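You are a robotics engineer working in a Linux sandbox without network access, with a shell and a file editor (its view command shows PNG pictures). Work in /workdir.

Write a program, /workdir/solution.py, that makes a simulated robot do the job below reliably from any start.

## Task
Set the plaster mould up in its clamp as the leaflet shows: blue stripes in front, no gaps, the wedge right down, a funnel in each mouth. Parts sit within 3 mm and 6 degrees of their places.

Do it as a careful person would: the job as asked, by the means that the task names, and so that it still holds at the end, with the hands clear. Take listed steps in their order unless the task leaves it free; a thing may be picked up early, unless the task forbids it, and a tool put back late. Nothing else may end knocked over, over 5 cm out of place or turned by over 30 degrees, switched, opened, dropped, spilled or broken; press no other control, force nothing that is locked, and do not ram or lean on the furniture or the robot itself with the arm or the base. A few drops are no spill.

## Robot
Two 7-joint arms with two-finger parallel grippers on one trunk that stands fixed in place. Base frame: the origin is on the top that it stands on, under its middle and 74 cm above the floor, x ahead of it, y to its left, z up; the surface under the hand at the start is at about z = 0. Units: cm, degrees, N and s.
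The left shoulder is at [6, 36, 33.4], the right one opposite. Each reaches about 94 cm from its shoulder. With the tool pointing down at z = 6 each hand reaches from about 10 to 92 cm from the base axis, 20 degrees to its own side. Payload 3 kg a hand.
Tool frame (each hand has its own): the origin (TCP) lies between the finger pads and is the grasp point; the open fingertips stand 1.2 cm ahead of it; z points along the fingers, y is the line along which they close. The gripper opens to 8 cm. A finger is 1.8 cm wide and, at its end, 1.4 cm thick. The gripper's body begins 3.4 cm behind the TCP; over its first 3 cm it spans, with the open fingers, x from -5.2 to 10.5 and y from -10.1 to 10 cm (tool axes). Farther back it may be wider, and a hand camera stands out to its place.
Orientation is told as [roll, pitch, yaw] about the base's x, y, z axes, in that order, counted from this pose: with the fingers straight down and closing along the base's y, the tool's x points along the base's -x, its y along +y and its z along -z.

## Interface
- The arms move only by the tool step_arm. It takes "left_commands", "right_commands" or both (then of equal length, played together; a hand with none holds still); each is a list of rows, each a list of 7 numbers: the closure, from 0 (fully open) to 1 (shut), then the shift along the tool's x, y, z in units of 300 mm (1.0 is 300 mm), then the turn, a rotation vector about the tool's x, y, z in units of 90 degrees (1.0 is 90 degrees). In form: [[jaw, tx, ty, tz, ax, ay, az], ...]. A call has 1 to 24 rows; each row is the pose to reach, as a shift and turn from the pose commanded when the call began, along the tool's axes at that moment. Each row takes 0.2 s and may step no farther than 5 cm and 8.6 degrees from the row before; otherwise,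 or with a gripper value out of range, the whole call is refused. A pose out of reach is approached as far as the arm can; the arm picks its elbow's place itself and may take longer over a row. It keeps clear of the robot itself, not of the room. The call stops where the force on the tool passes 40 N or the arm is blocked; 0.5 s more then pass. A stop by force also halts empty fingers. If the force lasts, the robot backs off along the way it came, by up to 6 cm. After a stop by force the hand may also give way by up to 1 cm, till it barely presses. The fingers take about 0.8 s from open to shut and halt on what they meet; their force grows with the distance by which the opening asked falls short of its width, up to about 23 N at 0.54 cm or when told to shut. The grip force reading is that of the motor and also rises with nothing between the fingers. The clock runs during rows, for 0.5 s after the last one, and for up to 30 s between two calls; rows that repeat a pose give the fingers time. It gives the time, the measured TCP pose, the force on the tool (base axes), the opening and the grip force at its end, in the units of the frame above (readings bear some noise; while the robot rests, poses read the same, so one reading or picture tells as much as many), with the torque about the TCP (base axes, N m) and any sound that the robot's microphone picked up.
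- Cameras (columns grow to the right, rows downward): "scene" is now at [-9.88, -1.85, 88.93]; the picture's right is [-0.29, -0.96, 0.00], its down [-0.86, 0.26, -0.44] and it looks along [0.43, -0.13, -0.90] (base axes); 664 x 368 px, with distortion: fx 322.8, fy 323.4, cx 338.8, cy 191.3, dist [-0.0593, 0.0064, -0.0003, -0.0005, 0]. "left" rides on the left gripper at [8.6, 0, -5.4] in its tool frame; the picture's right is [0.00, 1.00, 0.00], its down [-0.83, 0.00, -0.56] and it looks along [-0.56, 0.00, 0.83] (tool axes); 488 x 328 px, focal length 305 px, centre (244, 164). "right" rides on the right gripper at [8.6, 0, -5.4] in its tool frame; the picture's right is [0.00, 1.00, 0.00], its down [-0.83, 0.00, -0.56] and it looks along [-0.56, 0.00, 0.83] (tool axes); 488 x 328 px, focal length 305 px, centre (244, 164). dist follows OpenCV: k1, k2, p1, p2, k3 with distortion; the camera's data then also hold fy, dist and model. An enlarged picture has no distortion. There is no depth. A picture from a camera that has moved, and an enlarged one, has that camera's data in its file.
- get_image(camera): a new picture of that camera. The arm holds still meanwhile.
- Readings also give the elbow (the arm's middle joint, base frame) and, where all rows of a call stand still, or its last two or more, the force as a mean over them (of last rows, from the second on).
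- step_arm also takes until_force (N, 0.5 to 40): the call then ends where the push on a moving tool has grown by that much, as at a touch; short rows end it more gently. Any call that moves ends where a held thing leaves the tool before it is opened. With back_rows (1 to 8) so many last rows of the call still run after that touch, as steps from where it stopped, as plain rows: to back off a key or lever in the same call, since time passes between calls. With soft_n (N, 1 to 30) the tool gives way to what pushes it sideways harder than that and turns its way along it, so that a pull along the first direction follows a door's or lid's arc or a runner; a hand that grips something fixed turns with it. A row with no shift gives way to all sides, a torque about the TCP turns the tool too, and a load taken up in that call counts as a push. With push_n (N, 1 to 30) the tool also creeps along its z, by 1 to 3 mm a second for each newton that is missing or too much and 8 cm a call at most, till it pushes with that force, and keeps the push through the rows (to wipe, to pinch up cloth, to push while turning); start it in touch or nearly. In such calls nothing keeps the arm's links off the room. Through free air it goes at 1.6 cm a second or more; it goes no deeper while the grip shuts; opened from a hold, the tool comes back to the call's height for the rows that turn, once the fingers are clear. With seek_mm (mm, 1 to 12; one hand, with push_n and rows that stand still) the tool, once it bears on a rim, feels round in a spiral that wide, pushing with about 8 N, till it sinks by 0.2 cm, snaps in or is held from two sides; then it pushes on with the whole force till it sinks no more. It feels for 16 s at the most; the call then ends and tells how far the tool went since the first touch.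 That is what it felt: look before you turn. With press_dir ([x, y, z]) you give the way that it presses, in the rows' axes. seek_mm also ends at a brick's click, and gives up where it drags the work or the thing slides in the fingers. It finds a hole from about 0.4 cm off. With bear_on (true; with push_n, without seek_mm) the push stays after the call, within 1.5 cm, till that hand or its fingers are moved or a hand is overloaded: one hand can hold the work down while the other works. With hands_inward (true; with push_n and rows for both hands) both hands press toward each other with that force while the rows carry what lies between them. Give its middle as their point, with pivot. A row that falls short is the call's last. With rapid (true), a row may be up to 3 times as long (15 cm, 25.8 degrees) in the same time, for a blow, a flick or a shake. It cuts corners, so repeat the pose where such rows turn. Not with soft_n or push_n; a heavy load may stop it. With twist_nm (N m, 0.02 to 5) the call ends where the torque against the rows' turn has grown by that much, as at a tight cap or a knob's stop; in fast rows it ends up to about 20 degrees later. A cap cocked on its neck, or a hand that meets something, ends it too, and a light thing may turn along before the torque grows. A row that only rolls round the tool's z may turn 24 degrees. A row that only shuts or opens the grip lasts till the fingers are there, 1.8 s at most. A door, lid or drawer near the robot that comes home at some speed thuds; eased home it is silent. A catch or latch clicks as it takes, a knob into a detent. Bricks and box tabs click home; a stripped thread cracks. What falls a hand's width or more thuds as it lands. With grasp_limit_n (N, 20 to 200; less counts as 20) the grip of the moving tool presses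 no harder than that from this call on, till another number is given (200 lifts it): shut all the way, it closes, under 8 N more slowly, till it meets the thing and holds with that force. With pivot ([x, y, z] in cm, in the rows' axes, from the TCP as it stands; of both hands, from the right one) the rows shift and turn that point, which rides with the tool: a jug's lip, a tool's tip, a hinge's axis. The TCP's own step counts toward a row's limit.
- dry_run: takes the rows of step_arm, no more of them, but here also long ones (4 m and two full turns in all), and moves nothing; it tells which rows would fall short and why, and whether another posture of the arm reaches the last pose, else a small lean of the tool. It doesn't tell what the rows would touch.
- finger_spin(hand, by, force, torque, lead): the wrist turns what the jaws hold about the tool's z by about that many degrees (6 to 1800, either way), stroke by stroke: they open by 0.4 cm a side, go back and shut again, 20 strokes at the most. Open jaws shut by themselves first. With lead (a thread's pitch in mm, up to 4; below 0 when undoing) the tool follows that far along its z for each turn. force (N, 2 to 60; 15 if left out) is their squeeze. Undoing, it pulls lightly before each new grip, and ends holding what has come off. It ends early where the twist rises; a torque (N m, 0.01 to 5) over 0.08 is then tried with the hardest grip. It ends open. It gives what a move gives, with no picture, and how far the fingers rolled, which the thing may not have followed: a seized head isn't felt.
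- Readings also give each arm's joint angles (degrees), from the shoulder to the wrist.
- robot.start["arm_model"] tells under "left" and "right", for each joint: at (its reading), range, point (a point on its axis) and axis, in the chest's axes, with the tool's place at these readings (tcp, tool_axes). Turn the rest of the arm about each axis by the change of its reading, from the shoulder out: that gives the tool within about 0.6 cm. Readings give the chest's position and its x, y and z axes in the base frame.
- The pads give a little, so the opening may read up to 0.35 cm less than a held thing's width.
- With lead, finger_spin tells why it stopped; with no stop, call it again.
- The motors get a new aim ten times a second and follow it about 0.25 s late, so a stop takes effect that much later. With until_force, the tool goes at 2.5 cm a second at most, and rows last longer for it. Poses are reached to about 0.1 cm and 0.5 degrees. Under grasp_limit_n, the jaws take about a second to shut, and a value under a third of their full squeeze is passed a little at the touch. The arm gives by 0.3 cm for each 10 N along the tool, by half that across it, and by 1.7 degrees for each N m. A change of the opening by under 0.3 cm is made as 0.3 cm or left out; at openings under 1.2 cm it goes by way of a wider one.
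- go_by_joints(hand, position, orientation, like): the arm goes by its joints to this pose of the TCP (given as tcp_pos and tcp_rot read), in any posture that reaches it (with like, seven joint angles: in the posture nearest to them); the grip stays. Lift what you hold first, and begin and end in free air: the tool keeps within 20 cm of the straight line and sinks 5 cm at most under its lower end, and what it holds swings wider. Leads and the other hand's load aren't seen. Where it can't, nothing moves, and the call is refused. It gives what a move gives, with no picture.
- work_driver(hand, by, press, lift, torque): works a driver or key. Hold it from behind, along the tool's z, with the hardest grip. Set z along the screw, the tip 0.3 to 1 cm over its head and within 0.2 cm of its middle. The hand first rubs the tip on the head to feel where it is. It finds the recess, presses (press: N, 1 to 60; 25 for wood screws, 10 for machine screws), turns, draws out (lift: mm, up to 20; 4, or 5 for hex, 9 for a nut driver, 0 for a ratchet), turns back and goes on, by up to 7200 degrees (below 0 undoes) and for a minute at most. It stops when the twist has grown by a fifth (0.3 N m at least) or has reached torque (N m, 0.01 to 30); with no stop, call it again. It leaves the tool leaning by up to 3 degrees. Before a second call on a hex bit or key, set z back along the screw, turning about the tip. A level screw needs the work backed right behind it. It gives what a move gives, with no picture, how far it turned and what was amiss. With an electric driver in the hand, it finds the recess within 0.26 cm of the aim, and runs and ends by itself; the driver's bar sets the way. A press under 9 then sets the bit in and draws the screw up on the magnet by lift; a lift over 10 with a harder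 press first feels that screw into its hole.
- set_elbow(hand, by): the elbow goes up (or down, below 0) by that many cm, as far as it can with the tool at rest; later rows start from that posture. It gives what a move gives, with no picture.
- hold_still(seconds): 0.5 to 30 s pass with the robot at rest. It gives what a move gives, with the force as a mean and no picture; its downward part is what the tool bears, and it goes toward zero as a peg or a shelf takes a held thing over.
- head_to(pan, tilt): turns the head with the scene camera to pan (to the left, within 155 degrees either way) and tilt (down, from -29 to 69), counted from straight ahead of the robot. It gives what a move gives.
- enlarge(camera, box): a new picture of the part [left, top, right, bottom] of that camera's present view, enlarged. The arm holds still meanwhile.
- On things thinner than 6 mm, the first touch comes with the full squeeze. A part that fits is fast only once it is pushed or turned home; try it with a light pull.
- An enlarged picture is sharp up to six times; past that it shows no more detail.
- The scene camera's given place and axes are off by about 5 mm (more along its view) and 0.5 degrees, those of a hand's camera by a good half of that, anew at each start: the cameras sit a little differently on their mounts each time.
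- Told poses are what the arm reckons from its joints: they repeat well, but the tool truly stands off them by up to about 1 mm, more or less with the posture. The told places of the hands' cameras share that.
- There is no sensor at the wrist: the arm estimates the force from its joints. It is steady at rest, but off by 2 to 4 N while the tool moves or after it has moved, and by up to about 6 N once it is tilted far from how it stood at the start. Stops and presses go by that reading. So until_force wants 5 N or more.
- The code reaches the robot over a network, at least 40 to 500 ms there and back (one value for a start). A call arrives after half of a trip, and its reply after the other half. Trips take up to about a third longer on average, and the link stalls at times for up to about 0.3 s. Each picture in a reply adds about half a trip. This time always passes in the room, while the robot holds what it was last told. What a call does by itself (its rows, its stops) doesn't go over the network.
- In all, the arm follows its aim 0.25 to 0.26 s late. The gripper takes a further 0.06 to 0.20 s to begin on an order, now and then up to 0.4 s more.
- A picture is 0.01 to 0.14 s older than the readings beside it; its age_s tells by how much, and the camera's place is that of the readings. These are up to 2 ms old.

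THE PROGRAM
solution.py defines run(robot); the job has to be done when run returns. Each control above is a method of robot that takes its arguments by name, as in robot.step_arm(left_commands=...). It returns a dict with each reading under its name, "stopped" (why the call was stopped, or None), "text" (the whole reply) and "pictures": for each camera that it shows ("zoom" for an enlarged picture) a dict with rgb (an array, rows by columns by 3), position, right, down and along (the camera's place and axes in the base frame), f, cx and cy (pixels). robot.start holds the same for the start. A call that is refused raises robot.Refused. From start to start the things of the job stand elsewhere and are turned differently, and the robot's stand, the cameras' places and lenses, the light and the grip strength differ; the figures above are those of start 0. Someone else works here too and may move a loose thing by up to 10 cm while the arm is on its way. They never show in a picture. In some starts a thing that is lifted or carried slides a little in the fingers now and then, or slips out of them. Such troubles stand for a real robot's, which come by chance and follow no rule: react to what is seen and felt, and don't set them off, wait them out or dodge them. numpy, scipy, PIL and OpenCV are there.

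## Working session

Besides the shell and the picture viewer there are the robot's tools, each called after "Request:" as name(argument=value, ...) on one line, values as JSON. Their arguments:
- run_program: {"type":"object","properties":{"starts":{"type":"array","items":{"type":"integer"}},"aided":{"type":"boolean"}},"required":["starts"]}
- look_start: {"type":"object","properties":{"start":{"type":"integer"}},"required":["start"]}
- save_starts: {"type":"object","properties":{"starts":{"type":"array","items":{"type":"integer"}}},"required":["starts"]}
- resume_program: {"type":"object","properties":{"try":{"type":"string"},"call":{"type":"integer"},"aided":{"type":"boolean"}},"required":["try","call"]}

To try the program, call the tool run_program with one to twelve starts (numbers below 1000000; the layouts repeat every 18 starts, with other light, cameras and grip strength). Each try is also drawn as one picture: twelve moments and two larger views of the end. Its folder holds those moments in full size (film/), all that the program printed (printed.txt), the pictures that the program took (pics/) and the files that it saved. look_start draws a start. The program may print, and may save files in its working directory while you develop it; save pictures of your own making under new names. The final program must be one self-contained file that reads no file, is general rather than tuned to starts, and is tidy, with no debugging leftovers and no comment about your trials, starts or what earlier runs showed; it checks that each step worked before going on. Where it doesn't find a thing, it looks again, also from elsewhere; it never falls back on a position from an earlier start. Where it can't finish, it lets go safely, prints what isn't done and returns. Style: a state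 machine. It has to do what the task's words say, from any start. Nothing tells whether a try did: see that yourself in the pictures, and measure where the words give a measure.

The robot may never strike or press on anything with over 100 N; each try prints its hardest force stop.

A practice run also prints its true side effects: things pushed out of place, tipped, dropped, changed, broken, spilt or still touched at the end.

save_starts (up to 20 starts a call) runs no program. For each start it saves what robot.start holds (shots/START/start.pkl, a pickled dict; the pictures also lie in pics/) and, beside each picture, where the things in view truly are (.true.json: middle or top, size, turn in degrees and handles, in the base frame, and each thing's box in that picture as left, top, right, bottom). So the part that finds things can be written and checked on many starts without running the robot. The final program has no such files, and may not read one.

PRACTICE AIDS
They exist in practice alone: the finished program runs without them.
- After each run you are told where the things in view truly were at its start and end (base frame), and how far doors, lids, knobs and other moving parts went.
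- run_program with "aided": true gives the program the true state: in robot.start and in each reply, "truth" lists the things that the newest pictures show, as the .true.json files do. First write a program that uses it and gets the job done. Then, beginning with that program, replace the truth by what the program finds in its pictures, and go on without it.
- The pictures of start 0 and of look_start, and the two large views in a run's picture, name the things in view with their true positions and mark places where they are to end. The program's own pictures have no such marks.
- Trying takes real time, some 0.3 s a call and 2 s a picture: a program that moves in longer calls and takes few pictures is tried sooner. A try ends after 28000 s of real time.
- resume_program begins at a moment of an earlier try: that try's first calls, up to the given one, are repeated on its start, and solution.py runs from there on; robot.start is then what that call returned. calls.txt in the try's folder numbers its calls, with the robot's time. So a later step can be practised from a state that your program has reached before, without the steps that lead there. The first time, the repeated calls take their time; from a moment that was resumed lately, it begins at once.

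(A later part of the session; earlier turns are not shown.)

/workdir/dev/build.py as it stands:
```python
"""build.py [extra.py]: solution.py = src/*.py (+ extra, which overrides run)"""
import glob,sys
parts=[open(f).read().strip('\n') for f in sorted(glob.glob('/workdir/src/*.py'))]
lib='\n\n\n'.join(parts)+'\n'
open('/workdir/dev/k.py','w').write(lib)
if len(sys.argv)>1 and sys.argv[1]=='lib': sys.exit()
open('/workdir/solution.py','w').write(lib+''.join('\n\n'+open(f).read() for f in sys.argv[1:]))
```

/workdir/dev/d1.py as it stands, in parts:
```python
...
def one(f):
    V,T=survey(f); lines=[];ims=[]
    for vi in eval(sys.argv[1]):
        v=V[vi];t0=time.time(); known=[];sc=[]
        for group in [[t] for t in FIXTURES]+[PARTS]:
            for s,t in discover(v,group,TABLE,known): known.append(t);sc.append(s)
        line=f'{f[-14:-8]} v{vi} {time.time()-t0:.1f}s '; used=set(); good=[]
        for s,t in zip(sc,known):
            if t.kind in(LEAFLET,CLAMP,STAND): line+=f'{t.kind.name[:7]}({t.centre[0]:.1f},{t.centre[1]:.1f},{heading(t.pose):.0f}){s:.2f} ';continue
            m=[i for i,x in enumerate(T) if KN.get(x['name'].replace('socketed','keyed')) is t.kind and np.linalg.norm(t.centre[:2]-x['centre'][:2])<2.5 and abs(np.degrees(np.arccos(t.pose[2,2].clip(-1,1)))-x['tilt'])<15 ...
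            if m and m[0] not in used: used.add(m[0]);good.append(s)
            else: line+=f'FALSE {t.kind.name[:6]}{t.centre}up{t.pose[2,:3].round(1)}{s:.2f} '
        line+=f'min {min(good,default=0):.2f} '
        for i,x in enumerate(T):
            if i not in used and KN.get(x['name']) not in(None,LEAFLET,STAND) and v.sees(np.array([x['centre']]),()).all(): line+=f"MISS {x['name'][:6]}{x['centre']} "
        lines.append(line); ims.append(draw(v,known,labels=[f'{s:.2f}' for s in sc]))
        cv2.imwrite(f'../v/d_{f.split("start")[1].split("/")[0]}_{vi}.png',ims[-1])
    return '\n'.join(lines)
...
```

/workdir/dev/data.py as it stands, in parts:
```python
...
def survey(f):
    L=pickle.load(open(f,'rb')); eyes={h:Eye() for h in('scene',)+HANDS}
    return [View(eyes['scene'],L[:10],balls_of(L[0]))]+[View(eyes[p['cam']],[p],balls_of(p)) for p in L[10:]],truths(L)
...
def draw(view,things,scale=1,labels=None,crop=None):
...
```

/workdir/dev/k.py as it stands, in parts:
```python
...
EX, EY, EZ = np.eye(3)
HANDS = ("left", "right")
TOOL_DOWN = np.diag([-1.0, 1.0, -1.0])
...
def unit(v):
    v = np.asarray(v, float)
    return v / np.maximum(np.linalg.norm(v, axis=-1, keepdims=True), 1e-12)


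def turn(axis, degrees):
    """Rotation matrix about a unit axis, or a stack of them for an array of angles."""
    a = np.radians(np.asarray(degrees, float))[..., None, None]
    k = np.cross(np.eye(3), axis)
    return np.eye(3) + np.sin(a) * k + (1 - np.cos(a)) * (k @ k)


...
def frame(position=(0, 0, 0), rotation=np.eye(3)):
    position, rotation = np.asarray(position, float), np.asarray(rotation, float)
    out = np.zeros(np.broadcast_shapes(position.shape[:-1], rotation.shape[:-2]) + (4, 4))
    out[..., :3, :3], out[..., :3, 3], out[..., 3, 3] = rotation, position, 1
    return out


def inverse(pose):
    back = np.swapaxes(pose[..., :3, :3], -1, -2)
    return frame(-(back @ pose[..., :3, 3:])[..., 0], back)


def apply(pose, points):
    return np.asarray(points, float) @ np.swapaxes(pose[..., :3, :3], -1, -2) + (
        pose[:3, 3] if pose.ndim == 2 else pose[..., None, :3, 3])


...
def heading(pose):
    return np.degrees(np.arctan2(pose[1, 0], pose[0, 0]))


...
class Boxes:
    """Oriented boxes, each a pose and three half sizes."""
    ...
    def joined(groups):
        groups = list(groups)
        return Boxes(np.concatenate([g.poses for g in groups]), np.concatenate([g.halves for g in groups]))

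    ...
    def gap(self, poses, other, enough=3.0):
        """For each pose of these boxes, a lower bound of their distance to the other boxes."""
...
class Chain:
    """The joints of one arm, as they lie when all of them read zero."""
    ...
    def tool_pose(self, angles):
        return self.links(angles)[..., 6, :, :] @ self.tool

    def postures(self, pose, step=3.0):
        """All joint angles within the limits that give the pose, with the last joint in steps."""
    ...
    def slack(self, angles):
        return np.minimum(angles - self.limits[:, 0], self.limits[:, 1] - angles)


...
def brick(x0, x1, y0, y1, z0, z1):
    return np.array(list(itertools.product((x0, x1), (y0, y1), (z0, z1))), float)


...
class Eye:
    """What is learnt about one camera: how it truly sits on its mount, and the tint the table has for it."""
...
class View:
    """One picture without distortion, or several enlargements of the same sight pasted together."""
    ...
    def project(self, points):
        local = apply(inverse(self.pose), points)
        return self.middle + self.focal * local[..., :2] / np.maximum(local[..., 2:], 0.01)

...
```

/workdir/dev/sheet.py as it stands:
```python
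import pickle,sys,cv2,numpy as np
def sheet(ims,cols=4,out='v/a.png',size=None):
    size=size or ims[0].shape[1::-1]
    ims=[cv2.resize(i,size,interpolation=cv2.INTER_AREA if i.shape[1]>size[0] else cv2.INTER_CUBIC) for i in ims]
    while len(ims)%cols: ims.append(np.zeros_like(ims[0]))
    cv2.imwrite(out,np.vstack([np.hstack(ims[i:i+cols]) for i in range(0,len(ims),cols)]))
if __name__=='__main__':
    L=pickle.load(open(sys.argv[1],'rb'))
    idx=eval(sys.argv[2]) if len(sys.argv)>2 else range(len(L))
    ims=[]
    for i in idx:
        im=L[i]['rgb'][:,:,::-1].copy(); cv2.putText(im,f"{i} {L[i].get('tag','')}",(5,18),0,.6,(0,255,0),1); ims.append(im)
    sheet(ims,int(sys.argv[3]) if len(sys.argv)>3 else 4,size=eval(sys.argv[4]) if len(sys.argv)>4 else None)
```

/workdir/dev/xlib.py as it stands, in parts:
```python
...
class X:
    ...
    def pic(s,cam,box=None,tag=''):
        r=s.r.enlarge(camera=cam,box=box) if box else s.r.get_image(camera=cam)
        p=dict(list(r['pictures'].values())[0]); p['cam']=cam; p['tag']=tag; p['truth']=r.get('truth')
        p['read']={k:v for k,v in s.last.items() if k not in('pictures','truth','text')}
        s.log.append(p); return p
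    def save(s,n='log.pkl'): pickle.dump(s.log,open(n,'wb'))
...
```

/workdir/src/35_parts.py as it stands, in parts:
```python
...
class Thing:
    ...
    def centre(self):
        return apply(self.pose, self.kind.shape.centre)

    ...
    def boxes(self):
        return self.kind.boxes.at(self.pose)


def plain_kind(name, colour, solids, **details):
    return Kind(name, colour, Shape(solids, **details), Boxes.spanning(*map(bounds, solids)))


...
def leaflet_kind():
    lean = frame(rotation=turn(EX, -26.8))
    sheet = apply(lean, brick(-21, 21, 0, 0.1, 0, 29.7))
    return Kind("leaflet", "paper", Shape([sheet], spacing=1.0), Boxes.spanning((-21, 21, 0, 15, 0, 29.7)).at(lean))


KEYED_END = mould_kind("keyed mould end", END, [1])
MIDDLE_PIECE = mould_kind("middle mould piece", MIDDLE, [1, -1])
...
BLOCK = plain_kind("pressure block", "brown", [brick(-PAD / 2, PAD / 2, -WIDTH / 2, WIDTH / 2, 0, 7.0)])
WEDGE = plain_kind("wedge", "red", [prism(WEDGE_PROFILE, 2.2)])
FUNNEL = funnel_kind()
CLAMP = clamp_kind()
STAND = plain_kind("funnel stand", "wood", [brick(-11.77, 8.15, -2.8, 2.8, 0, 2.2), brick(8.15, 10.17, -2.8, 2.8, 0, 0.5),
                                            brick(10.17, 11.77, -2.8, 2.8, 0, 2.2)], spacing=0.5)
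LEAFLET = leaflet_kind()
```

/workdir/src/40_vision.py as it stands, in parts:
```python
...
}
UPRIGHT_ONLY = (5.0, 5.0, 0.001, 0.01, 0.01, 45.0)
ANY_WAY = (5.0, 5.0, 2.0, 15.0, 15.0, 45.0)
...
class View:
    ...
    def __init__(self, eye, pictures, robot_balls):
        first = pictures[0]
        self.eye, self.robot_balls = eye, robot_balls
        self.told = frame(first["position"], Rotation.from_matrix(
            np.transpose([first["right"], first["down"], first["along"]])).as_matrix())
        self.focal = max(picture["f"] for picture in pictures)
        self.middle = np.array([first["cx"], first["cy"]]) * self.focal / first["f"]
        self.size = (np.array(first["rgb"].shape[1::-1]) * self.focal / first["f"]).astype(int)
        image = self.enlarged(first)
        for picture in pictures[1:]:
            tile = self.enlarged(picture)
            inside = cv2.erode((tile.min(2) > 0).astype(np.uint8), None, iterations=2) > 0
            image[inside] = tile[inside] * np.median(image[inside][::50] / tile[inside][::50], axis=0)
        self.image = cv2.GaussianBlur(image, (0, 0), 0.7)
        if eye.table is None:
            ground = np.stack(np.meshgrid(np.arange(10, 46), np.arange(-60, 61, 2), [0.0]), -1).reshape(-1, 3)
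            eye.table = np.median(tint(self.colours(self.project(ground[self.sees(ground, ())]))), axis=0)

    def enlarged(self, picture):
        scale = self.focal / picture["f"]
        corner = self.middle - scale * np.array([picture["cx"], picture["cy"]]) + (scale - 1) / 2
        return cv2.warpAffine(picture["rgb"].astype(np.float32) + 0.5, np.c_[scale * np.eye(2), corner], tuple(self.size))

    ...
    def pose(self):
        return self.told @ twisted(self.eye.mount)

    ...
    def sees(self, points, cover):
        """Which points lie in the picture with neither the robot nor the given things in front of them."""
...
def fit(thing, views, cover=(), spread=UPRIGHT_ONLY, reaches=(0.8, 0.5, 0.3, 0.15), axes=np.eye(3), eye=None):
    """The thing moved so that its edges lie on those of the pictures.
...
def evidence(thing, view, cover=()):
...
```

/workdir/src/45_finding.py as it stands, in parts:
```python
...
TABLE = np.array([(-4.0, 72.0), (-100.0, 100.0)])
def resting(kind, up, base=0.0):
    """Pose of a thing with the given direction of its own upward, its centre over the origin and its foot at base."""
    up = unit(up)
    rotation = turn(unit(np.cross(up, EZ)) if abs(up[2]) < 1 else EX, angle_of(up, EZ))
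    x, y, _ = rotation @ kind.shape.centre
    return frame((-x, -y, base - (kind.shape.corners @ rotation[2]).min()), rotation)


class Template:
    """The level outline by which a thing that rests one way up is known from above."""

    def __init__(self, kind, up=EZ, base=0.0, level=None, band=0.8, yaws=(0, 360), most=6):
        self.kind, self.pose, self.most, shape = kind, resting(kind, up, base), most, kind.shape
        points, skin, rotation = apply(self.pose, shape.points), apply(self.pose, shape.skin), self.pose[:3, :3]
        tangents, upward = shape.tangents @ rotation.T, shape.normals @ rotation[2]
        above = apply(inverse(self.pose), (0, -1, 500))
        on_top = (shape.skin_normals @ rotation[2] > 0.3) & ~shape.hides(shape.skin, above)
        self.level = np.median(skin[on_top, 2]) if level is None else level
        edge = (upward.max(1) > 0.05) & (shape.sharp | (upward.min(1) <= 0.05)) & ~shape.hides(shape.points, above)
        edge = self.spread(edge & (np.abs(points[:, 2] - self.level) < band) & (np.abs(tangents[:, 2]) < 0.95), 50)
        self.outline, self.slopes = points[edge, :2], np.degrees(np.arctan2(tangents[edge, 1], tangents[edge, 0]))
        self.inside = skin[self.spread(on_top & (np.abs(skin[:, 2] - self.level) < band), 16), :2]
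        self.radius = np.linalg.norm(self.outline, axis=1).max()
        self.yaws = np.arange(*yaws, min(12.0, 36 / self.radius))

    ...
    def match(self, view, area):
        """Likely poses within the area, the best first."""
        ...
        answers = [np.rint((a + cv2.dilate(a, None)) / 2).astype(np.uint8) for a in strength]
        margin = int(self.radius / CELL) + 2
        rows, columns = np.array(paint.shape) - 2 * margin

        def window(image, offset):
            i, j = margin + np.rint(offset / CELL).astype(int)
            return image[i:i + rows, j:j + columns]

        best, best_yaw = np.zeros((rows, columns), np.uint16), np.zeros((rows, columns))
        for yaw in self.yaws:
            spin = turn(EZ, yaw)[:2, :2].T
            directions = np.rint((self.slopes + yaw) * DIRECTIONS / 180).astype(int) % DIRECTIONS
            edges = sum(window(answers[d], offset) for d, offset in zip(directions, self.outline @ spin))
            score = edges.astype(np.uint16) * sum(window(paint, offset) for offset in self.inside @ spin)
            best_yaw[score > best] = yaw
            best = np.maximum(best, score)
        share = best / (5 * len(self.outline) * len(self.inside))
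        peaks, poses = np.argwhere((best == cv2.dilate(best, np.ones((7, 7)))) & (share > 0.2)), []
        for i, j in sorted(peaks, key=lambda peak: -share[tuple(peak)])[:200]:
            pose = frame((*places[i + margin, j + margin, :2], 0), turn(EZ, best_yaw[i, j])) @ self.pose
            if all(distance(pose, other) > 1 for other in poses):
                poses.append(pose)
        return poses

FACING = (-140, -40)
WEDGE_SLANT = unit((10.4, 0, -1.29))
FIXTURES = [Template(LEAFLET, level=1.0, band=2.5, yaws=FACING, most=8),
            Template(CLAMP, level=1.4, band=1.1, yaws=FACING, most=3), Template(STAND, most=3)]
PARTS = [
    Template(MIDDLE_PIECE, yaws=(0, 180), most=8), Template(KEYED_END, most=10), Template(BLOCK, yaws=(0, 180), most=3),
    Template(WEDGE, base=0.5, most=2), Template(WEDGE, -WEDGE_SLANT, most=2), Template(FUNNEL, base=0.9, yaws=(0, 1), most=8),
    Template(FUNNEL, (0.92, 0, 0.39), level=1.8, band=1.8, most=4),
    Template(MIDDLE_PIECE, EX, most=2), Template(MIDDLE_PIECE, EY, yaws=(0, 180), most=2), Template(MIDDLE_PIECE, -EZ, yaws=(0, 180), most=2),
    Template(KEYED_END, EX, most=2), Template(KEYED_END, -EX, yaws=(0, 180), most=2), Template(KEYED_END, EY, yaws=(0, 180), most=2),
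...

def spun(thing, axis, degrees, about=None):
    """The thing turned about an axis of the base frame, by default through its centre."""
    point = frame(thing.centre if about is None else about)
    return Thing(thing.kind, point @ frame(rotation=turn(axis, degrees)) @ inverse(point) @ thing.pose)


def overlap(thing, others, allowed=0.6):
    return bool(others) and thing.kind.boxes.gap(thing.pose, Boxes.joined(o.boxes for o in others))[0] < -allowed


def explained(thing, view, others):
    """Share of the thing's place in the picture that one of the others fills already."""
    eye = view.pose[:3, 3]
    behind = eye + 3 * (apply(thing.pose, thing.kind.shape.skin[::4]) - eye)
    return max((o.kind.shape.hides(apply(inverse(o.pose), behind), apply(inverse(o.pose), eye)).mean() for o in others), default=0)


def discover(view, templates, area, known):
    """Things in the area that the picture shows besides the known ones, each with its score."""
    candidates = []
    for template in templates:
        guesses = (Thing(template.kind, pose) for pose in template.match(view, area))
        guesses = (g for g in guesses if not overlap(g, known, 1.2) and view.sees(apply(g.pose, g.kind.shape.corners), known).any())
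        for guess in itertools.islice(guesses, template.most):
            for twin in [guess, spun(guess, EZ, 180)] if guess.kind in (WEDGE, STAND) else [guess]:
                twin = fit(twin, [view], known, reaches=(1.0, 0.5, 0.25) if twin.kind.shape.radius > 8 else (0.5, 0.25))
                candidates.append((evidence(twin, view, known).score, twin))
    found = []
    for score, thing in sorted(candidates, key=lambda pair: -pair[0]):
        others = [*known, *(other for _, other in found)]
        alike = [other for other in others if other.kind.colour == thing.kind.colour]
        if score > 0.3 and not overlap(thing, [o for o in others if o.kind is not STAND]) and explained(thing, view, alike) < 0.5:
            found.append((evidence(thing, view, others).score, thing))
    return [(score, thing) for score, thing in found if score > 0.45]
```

View /workdir/v/a.png

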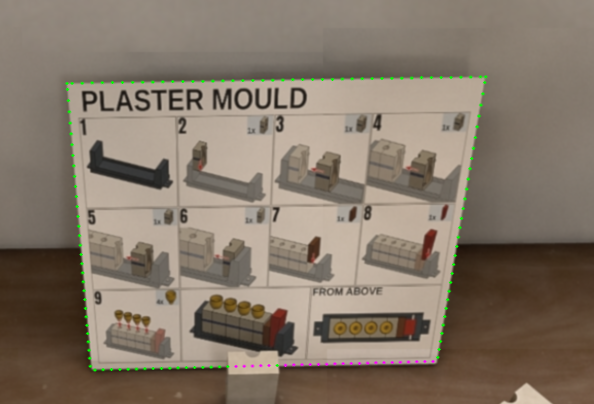

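```bash
cd /workdir && python3 - <<'EOF'
s=open('src/40_vision.py').read()
a=s.index('            tile = self.enlarged(picture)'); b=s.index('        self.image = cv2.Gauss')
s=s[:a]+'''            tile = self.enlarged(picture)
            inside = cv2.erode((tile.min(2) > 0).astype(np.uint8), None, iterations=2)[..., None]
            x, y, width, height = cv2.boundingRect(inside)
            part, tile, inside = (array[y:y + height, x:x + width] for array in (image, tile, inside))
            gain = cv2.blur(part * inside + 1e-3, (61, 61)) / cv2.blur(tile * inside + 1e-3, (61, 61))
            np.copyto(part, tile * gain, where=inside > 0)
'''+s[b:]
s=s.replace("UPRIGHT_ONLY = (5.0, 5.0, 0.001, 0.01, 0.01, 45.0)","LEVEL = (5.0, 5.0, 0.001, 0.01, 0.01, 45.0)\nABOUT_LEVEL = (5.0, 5.0, 0.3, 0.4, 0.4, 45.0)").replace("UPRIGHT_ONLY","LEVEL")
open('src/40_vision.py','w').write(s)
s=open('src/35_parts.py').read()
s=s.replace("lean = frame(rotation=turn(EX, -26.8))","lean = frame((0, 0, 0.75), turn(EX, -30))")
a=s.index('STAND = ');b=s.index('LEAFLET = ')
s=s[:a]+'STAND = plain_kind("funnel stand", "wood", [brick(-11.77, 11.77, -2.8, 2.8, 0, 2.2)], spacing=0.5)\n'+s[b:]
open('src/35_parts.py','w').write(s)

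s=open('src/45_finding.py').read()
s=s.replace('''    def __init__(self, kind, up=EZ, base=0.0, level=None, band=0.8, yaws=(0, 360), most=6):
        self.kind, self.pose, self.most, shape = kind, resting(kind, up, base), most, kind.shape
''','''    def __init__(self, kind, up=EZ, base=0.0, level=None, band=0.8, yaws=(0, 360), tries=2, odds=1.0, bare=()):
        self.kind, self.pose, self.tries, self.odds, shape = kind, resting(kind, up, base), tries, odds, kind.shape
        self.bare = apply(self.pose, np.reshape(bare, (-1, 3)))[:, :2]
''')
s=s.replace("self.radius = np.linalg.norm(self.outline, axis=1).max()","self.radius = np.linalg.norm(np.r_[self.outline, self.inside, self.bare], axis=1).max()")
s=s.replace('''            score = edges.astype(np.uint16) * sum(window(paint, offset) for offset in self.inside @ spin)
''','''            painted = sum(window(paint, offset) for offset in self.inside @ spin).astype(np.int16)
            score = edges * (painted - sum(window(paint, offset) for offset in self.bare @ spin))
''').replace("np.zeros((rows, columns), np.uint16)","np.zeros((rows, columns), np.int16)")
a=s.index('FACING = ');b=s.index('def spun')
s=s[:a]+'''FACING, HALF, ROUND = (-140, -40), (0, 180), (0, 1)
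WEDGE_SLANT, FUNNEL_SIDE = unit((10.4, 0, -1.29)), unit((0.92, 0, 0.39))
LEAFLET_TEMPLATE = Template(LEAFLET, base=0.7, level=1.2, band=2.5, yaws=FACING, tries=5,
                            bare=[(x, -2, 0) for x in np.linspace(-20, 20, 14)])
CLAMP_TEMPLATE = Template(CLAMP, level=1.4, band=1.1, yaws=FACING)
STAND_TEMPLATE = Template(STAND, yaws=HALF, tries=3)
PART_TEMPLATES = [
    Template(MIDDLE_PIECE, yaws=HALF, tries=8), Template(KEYED_END, tries=10), Template(BLOCK, yaws=HALF, tries=3),
    Template(WEDGE, base=0.5), Template(WEDGE, -WEDGE_SLANT), Template(FUNNEL, base=0.9, yaws=ROUND, tries=8),
    Template(FUNNEL, FUNNEL_SIDE, level=1.8, band=1.8, tries=4, odds=0.9),
    Template(FUNNEL, -EZ, level=1.0, band=1.2, yaws=ROUND, odds=0.8), Template(KEYED_END, EX, odds=0.85),
    Template(MIDDLE_PIECE, EX, odds=0.85), Template(WEDGE, EY, odds=0.85), Template(WEDGE, -EY, odds=0.85),
    *(Template(kind, up, yaws=HALF, odds=0.8) for kind, up in (
        (MIDDLE_PIECE, EY), (MIDDLE_PIECE, -EZ), (KEYED_END, -EX), (KEYED_END, EY), (KEYED_END, -EZ), (BLOCK, EX), (BLOCK, EY))),
]


'''+s[b:]
a=s.index('def overlap');b=s.index('def explained')
s=s[:a]+'''def overlap(thing, others, allowed=0.7):
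    solid = [other.boxes for other in others if STAND not in (thing.kind, other.kind)]
    return bool(solid) and thing.kind.boxes.gap(thing.pose, Boxes.joined(solid))[0] < -allowed


'''+s[b:]
a=s.index('def discover')
s=s[:a]+'''def settle_on(guess, view, cover):
    """The best of several fits from near a rough guess; long things have many parallel edges to mistake."""
    starts = [guess, spun(guess, EZ, 180)] if guess.kind is WEDGE else [guess]
    if guess.kind.shape.radius > 8:
        starts = [Thing(guess.kind, guess.pose @ frame((x, y, 0))) for x in (-0.7, 0, 0.7) for y in (-0.6, 0, 0.6)]
    spread = ABOUT_LEVEL if guess.kind.shape.radius > 8 else LEVEL
    fits = [fit(start, [view], cover, spread, reaches=(0.7, 0.4, 0.2)) for start in starts]
    return max(((evidence(thing, view, cover).score, thing) for thing in fits), key=lambda pair: pair[0])


def discover(view, templates, area, known):
    """Things in the area that the picture shows besides the known ones, each with its score, the best first."""
    candidates = []
    for template in templates:
        guesses = (Thing(template.kind, pose) for pose in template.match(view, area))
        guesses = (g for g in guesses if not overlap(g, known, 1.2) and view.sees(apply(g.pose, g.kind.shape.corners), known).any())
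        for guess in itertools.islice(guesses, template.tries):
            score, thing = settle_on(guess, view, known)
            candidates.append((score * template.odds, template.odds, thing))
    found = []
    for score, odds, thing in sorted(candidates, key=lambda candidate: -candidate[0]):
        others = [*known, *(other for _, other in found)]
        alike = [other for other in others if other.kind.colour == thing.kind.colour]
        if score > 0.3 and not overlap(thing, others) and explained(thing, view, alike) < 0.5:
            score = odds * evidence(thing, view, others).score
            if score > 0.45:
                found.append((score, thing))
    return found
'''
open('src/45_finding.py','w').write(s)
s=open('dev/d1.py').read()
s=s.replace('''        for group in [[t] for t in FIXTURES]+[PARTS]:
            for s,t in discover(v,group,TABLE,known): known.append(t);sc.append(s)
''','''        area=TABLE
        if vi: known=list(fix); sc=[0]*len(known); area=area0
        for group in [[CLAMP_TEMPLATE],[LEAFLET_TEMPLATE],PART_TEMPLATES,[STAND_TEMPLATE]][2*(vi>0):]:
            for s,t in discover(v,group,area,known): known.append(t);sc.append(s)
            if len(known)==2 or (group[0] is LEAFLET_TEMPLATE): area=area0=np.array([TABLE[0],known[0].centre[1]+np.array([-52,52])])
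        if not vi: fix=[t for t in known if t.kind in(CLAMP,LEAFLET)]
''').replace("if t.kind in(LEAFLET,CLAMP,STAND): line","if s==0: continue\n            if t.kind in(LEAFLET,CLAMP,STAND): line").replace("t.kind.name[:7]}(","t.kind.name[:2]}(").replace("{t.centre[0]:.1f},{t.centre[1]:.1f}","{t.centre[0]:.0f},{t.centre[1]:.0f}")
s=s.replace("{t.centre}up{t.pose[2,:3].round(1)}","{t.centre.round().astype(int)}up{t.pose[2,:3].round().astype(int)}")
open('dev/d1.py','w').write(s)
EOF
python3 dev/build.py lib; cd dev; time OMP_NUM_THREADS=1 python3 d1.py "[0]"
```

```text
start0 v0 7.6s cl(40,-17,-90)0.92 le(62,60,-91)0.99 le(62,-20,-89)0.95 FALSE funnel[ 30 -23   2]up[ 0  0 -1]0.51 fu(29,-22,91)0.86 min 0.79 MISS slip f[28.7, -21.2, 2.9] 
start4 v0 7.9s cl(39,-46,-90)0.89 le(64,33,-91)0.94 le(62,-43,-90)0.89 FALSE wedge[ 35 -60   6]up[0 0 1]0.45 fu(25,-38,104)0.81 min 0.80 
tart19 v0 9.0s cl(40,-5,-90)0.94 le(63,72,-90)0.99 FALSE keyed [54  4  4]up[0 0 1]0.66 FALSE keyed [ 57 -18   4]up[0 0 1]0.50 FALSE middle[ 72 -18   4]up[0 0 1]0.48 fu(28,-6,90)0.86 min 0.71 
tart20 v0 8.7s cl(40,3,-90)0.83 le(62,80,-91)0.99 le(60,-98,-90)0.78 FALSE funnel[25  8  1]up[1 0 0]0.64 FALSE keyed [58 -3  4]up[0 0 1]0.60 FALSE keyed [58  3  4]up[0 0 1]0.58 FALSE keyed [57 10  2]up[1 0 0]0.46 fu(28,-2,111)0.78 min 0.64 MISS slip f[23.9, 9.2, 2.9] 
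tart21 v0 7.3s cl(39,-10,-90)0.89 le(62,67,-90)0.94 le(62,-7,-87)0.84 FALSE keyed [  4 -28   4]up[0 0 1]0.57 fu(28,-11,90)0.96 min 0.81 
tart23 v0 7.5s cl(39,-5,-90)0.75 le(62,73,-91)0.87 FALSE middle[63  0  4]up[0 0 1]0.49 FALSE middle[60 -7  3]up[0 1 0]0.47 FALSE keyed [56  6  3]up[0 1 0]0.49 fu(30,3,84)0.93 min 0.56 
tart24 v0 8.5s cl(40,-6,-90)0.86 le(62,71,-90)0.99 le(59,-18,-99)0.88 fu(27,-4,104)0.89 min 0.71 
tart25 v0 8.4s cl(40,-11,-89)0.94 le(62,67,-90)0.99 FALSE keyed [ 62 -10   4]up[0 0 1]0.58 FALSE keyed [ 66 -23   4]up[0 0 1]0.51 FALSE keyed [57 -2  3]up[0 1 0]0.47 fu(31,-25,93)0.95 min 0.53 
tart26 v0 8.5s cl(39,-6,-89)0.95 le(61,72,-90)0.98 le(62,-9,-88)0.83 FALSE pressu[ 19 -17   3]up[0 1 0]0.48 fu(28,-8,86)0.90 min 0.53 MISS pressu[18.9, -15.7, 3.5] 
tart27 v0 8.6s cl(35,-11,-89)0.86 le(57,67,-90)0.99 le(54,-3,-90)0.95 FALSE keyed [  5 -28   4]up[0 0 1]0.48 fu(25,-15,101)0.56 min 0.81 
tart29 v0 7.9s cl(40,4,-91)0.93 le(62,12,-99)0.97 le(64,82,-91)0.85 le(60,-99,-91)0.80 fu(24,-0,73)0.99 min 0.75 
tart31 v0 8.6s cl(39,-6,-90)0.95 le(62,71,-90)0.99 le(61,-1,-90)0.90 fu(29,-13,97)0.94 min 0.50 
tart32 v0 8.1s cl(34,-7,-90)0.88 le(56,71,-90)0.99 le(53,-15,-91)0.91 fu(23,-7,91)0.90 min 0.75 
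tart34 v0 7.6s cl(40,-6,-90)0.81 le(63,71,-91)0.99 le(62,-9,-90)0.80 FALSE keyed [  5 -28   4]up[0 0 1]0.48 fu(27,-7,96)0.84 min 0.61 
real	1m16.259s
user	2m28.174s
sys	0m1.262s
```

```bash
cd /workdir/dev; cat > d2.py <<'EOF'
from data import *
ims=[]
for s in (19,20,23,25):
    V,T=survey(f'/workdir/runs/010_start{s}/log.pkl');v=V[0]
    G=[Thing(LEAFLET,p) for p in LEAFLET_TEMPLATE.match(v,TABLE)]
    print(s,[(g.centre[:2].round().astype(int).tolist(),round(heading(g.pose))) for g in G[:9]],len(LEAFLET_TEMPLATE.inside))
    g=[g for g in G if abs(g.centre[1])<25][0]; sc,t=settle_on(g,v,[]);print(sc,t.centre,evidence(t,v))
    ims.append(draw(v,[t],crop=apply(g.pose,brick(-28,28,-8,20,0,30))))
sheet(ims,4,size=(480,340))
EOF
python3 d2.py
```

```text
19 [([63, 73], -90), ([63, 71], -91), ([1, -78], -117), ([0, 82], -62), ([1, 81], -62), ([1, 80], -62), ([54, -4], -85), ([2, 79], -62), ([2, -76], -117)] 16
0.9787234 [54.31 -3.44 13.89] Evidence(edges=np.float32(0.9787234), paint=np.float64(0.9395238714407496), in_sight=np.float64(1.0))
20 [([62, 80], -90), ([60, -98], -90), ([59, -100], -90), ([59, -96], -90), ([62, 83], -90), ([58, 5], -88), ([60, -94], -91), ([58, 4], -87), ([61, -93], -90)] 16
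0.89893615 [58.62  5.98 13.11] Evidence(edges=np.float32(0.89893615), paint=np.float64(0.9391892967546186), in_sight=np.float64(1.0))
23 [([62, 72], -90), ([62, 70], -91), ([62, 77], -90), ([62, 68], -91), ([61, -96], -91), ([2, -75], -117), ([62, 2], -91), ([2, -73], -117), ([60, -98], -93)] 16
0.8547785 [63.29  1.52 12.86] Evidence(edges=np.float32(0.8547785), paint=np.float64(0.9301695165617686), in_sight=np.float64(1.0))
25 [([61, 66], -90), ([62, 68], -90), ([-1, 79], -62), ([-2, 81], -62), ([0, 77], -61), ([62, -7], -90), ([-1, 78], -61), ([2, 74], -62), ([-1, -81], -117)] 16
0.891179 [62.81 -6.92 13.41] Evidence(edges=np.float32(0.891179), paint=np.float64(0.9236775666317704), in_sight=np.float64(1.0))
```

View /workdir/v/a.png

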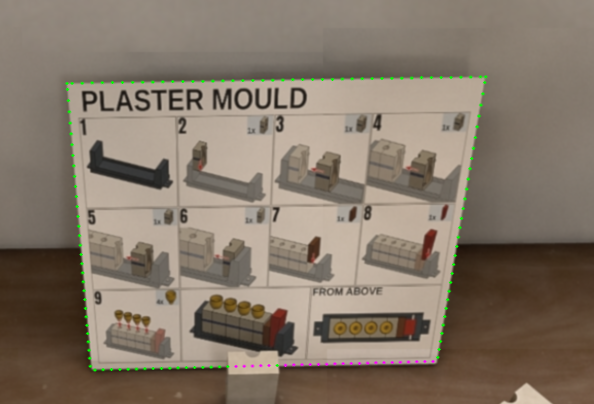

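```bash
cd /workdir; sed -i "s#out='v/a.png'#out='/workdir/v/a.png'#" dev/sheet.py; cat > dev/e3.py <<'EOF'
def rpy(R): return Rotation.from_matrix(R@TOOL_DOWN).as_euler('xyz',degrees=True)
def run(robot):
    np.set_printoptions(precision=1,suppress=True,linewidth=170)
    x=X(robot); d=robot.start
    chest=frame(d['chest position'],np.transpose(d['chest axes']))
    C={h:Chain(d['arm_model'][h],chest) for h in HANDS}
    def go(h,q):
        T=C[h].tool_pose(np.array(q,float))
        try: x.last=robot.go_by_joints(hand=h,position=T[:3,3].tolist(),orientation=rpy(T[:3,:3]).tolist(),like=list(map(float,q)))
        except robot.Refused as e: print('REFUSED',h,q,e)
    CAM=frame((8.6,0,-5.4),np.transpose([[0,1,0],unit((-.83,0,-.56)),unit((-.56,0,.83))]))
    def look(h,eye,at):
        z=unit(np.subtract(at,eye)); r=unit(np.cross(EZ,z)); T=frame(eye,np.transpose([r,np.cross(z,r),z]))@inverse(CAM)
        Q=C[h].postures(T); Q=Q[Q[:,3]>40]; q=Q[np.argmin(np.abs(Q-[0,0,0,120,0,70,-45])@[.5,.3,1,.2,1,.3,.3]+10*np.maximum(0,15-C[h].slack(Q)).sum(1))]
        go(h,q); x.last=robot.hold_still(seconds=.5); x.pic(h,tag=str(eye))
    for h in HANDS: go(h,[-10,-35,0,115,0,95,-20])
    look('right',(30,-50,40),(0,0,25)); look('right',(45,-10,40),(0,0,22)); look('right',(45,-20,35),(4,36,12))
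    x.save()
EOF
python3 dev/build.py dev/xlib.py dev/e3.py
```

```text
(no output)
```

Request:
run_program(starts=[10], aided=true)

```text
start 10: the program ran to its end; ended at 17 s after 11 calls; force stops 0; side effects: none; picture: runs/011_start10/film.png
truly, at the start (base frame, cm): keyed mould end middle [20.6, 21.5, 3.9], turned 164.0 degrees; middle mould piece middle [36.1, -27.9, 3.9], turned 103.0 degrees; middle mould piece middle [29.6, 20.4, 3.9], turned -140.0 degrees; middle mould piece middle [46.8, -25.2, 3.9], turned 160.0 degrees; socketed mould end middle [38.2, 21.1, 3.9], turned -163.0 degrees; pressure block middle [23.9, -27.8, 3.5], turned -109.0 degrees; red wedge middle [26.1, -15.6, 5.7], turned -76.0 degrees; slip funnel middle [21.4, 2.7, 2.9], turned -76.0 degrees; slip funnel middle [22.6, -1.8, 2.9], turned -76.0 degrees; slip funnel middle [23.7, -6.3, 2.9], turned -76.0 degrees; slip funnel middle [24.8, -10.7, 2.9], turned -76.0 degrees; leaflet middle [63.2, -2.5, 13.3], turned -92.0 degrees; large fountain dish middle [34.5, 49.5, 1.3], turned -90.0 degrees; middle fountain dish middle [48.5, 54.5, 1.3], turned -90.0 degrees; bud spout middle [26.5, 58.0, 1.9], turned 90.0 degrees
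truly, at the end (base frame, cm): keyed mould end middle [20.6, 21.5, 3.9], turned 164.0 degrees; middle mould piece middle [36.1, -27.9, 3.9], turned 103.0 degrees; middle mould piece middle [29.6, 20.4, 3.9], turned -140.0 degrees; middle mould piece middle [46.8, -25.2, 3.9], turned 160.0 degrees; socketed mould end middle [38.2, 21.1, 3.9], turned -163.0 degrees; pressure block middle [23.9, -27.8, 3.5], turned -109.0 degrees; red wedge middle [26.1, -15.6, 5.7], turned -76.0 degrees; slip funnel middle [21.4, 2.7, 2.9], turned -76.0 degrees; slip funnel middle [22.6, -1.8, 2.9], turned -76.0 degrees; slip funnel middle [23.7, -6.3, 2.9], turned -76.0 degrees; slip funnel middle [24.8, -10.7, 2.9], turned -76.0 degrees; leaflet middle [63.2, -2.5, 13.3], turned -92.0 degrees; funnel stand middle [23.7, -6.3, 1.1], turned -76.0 degrees
```

```bash
cd /workdir/dev; cat > m2.py <<'EOF'
from data import *
L=pickle.load(open('../runs/011_start10/log.pkl','rb'))
ims=[]
for p in L:
    v=View(Eye(table=np.zeros(3)),[p],np.zeros((0,4)))
    im=cv2.resize(p['rgb'][:,:,::-1],None,fx=2,fy=2,interpolation=cv2.INTER_CUBIC)
    def line(a,b,c=(0,255,0)):
        u=(v.project(np.array([a,b],float))*2).astype(int); cv2.line(im,tuple(u[0]),tuple(u[1]),c,1,cv2.LINE_AA)
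    if p is L[0]:
        for x in range(-15,16,5): line((x,0,0),(x,0,50),(0,255,0) if x else (0,0,255))
        for z in range(0,51,5): line((-15,0,z),(15,0,z))
    elif p is L[1]:
        for y in range(-10,11,5): line((0,y,0),(0,y,50),(0,255,0) if y else (0,0,255))
        for z in range(0,51,5): line((0,-10,z),(0,10,z))
    else:
        for B in (brick(-9.5,13.2,26.5,45.5,0,5),brick(-7,12.5,29.5,42.5,5,14)):
            for a,b in itertools.combinations(B,2):
                if (a!=b).sum()==1: line(a,b)
    ims.append(im[::-1,::-1][:,200:800])
sheet(ims,3)
EOF
python3 m2.py
```

```text
(no output)
```

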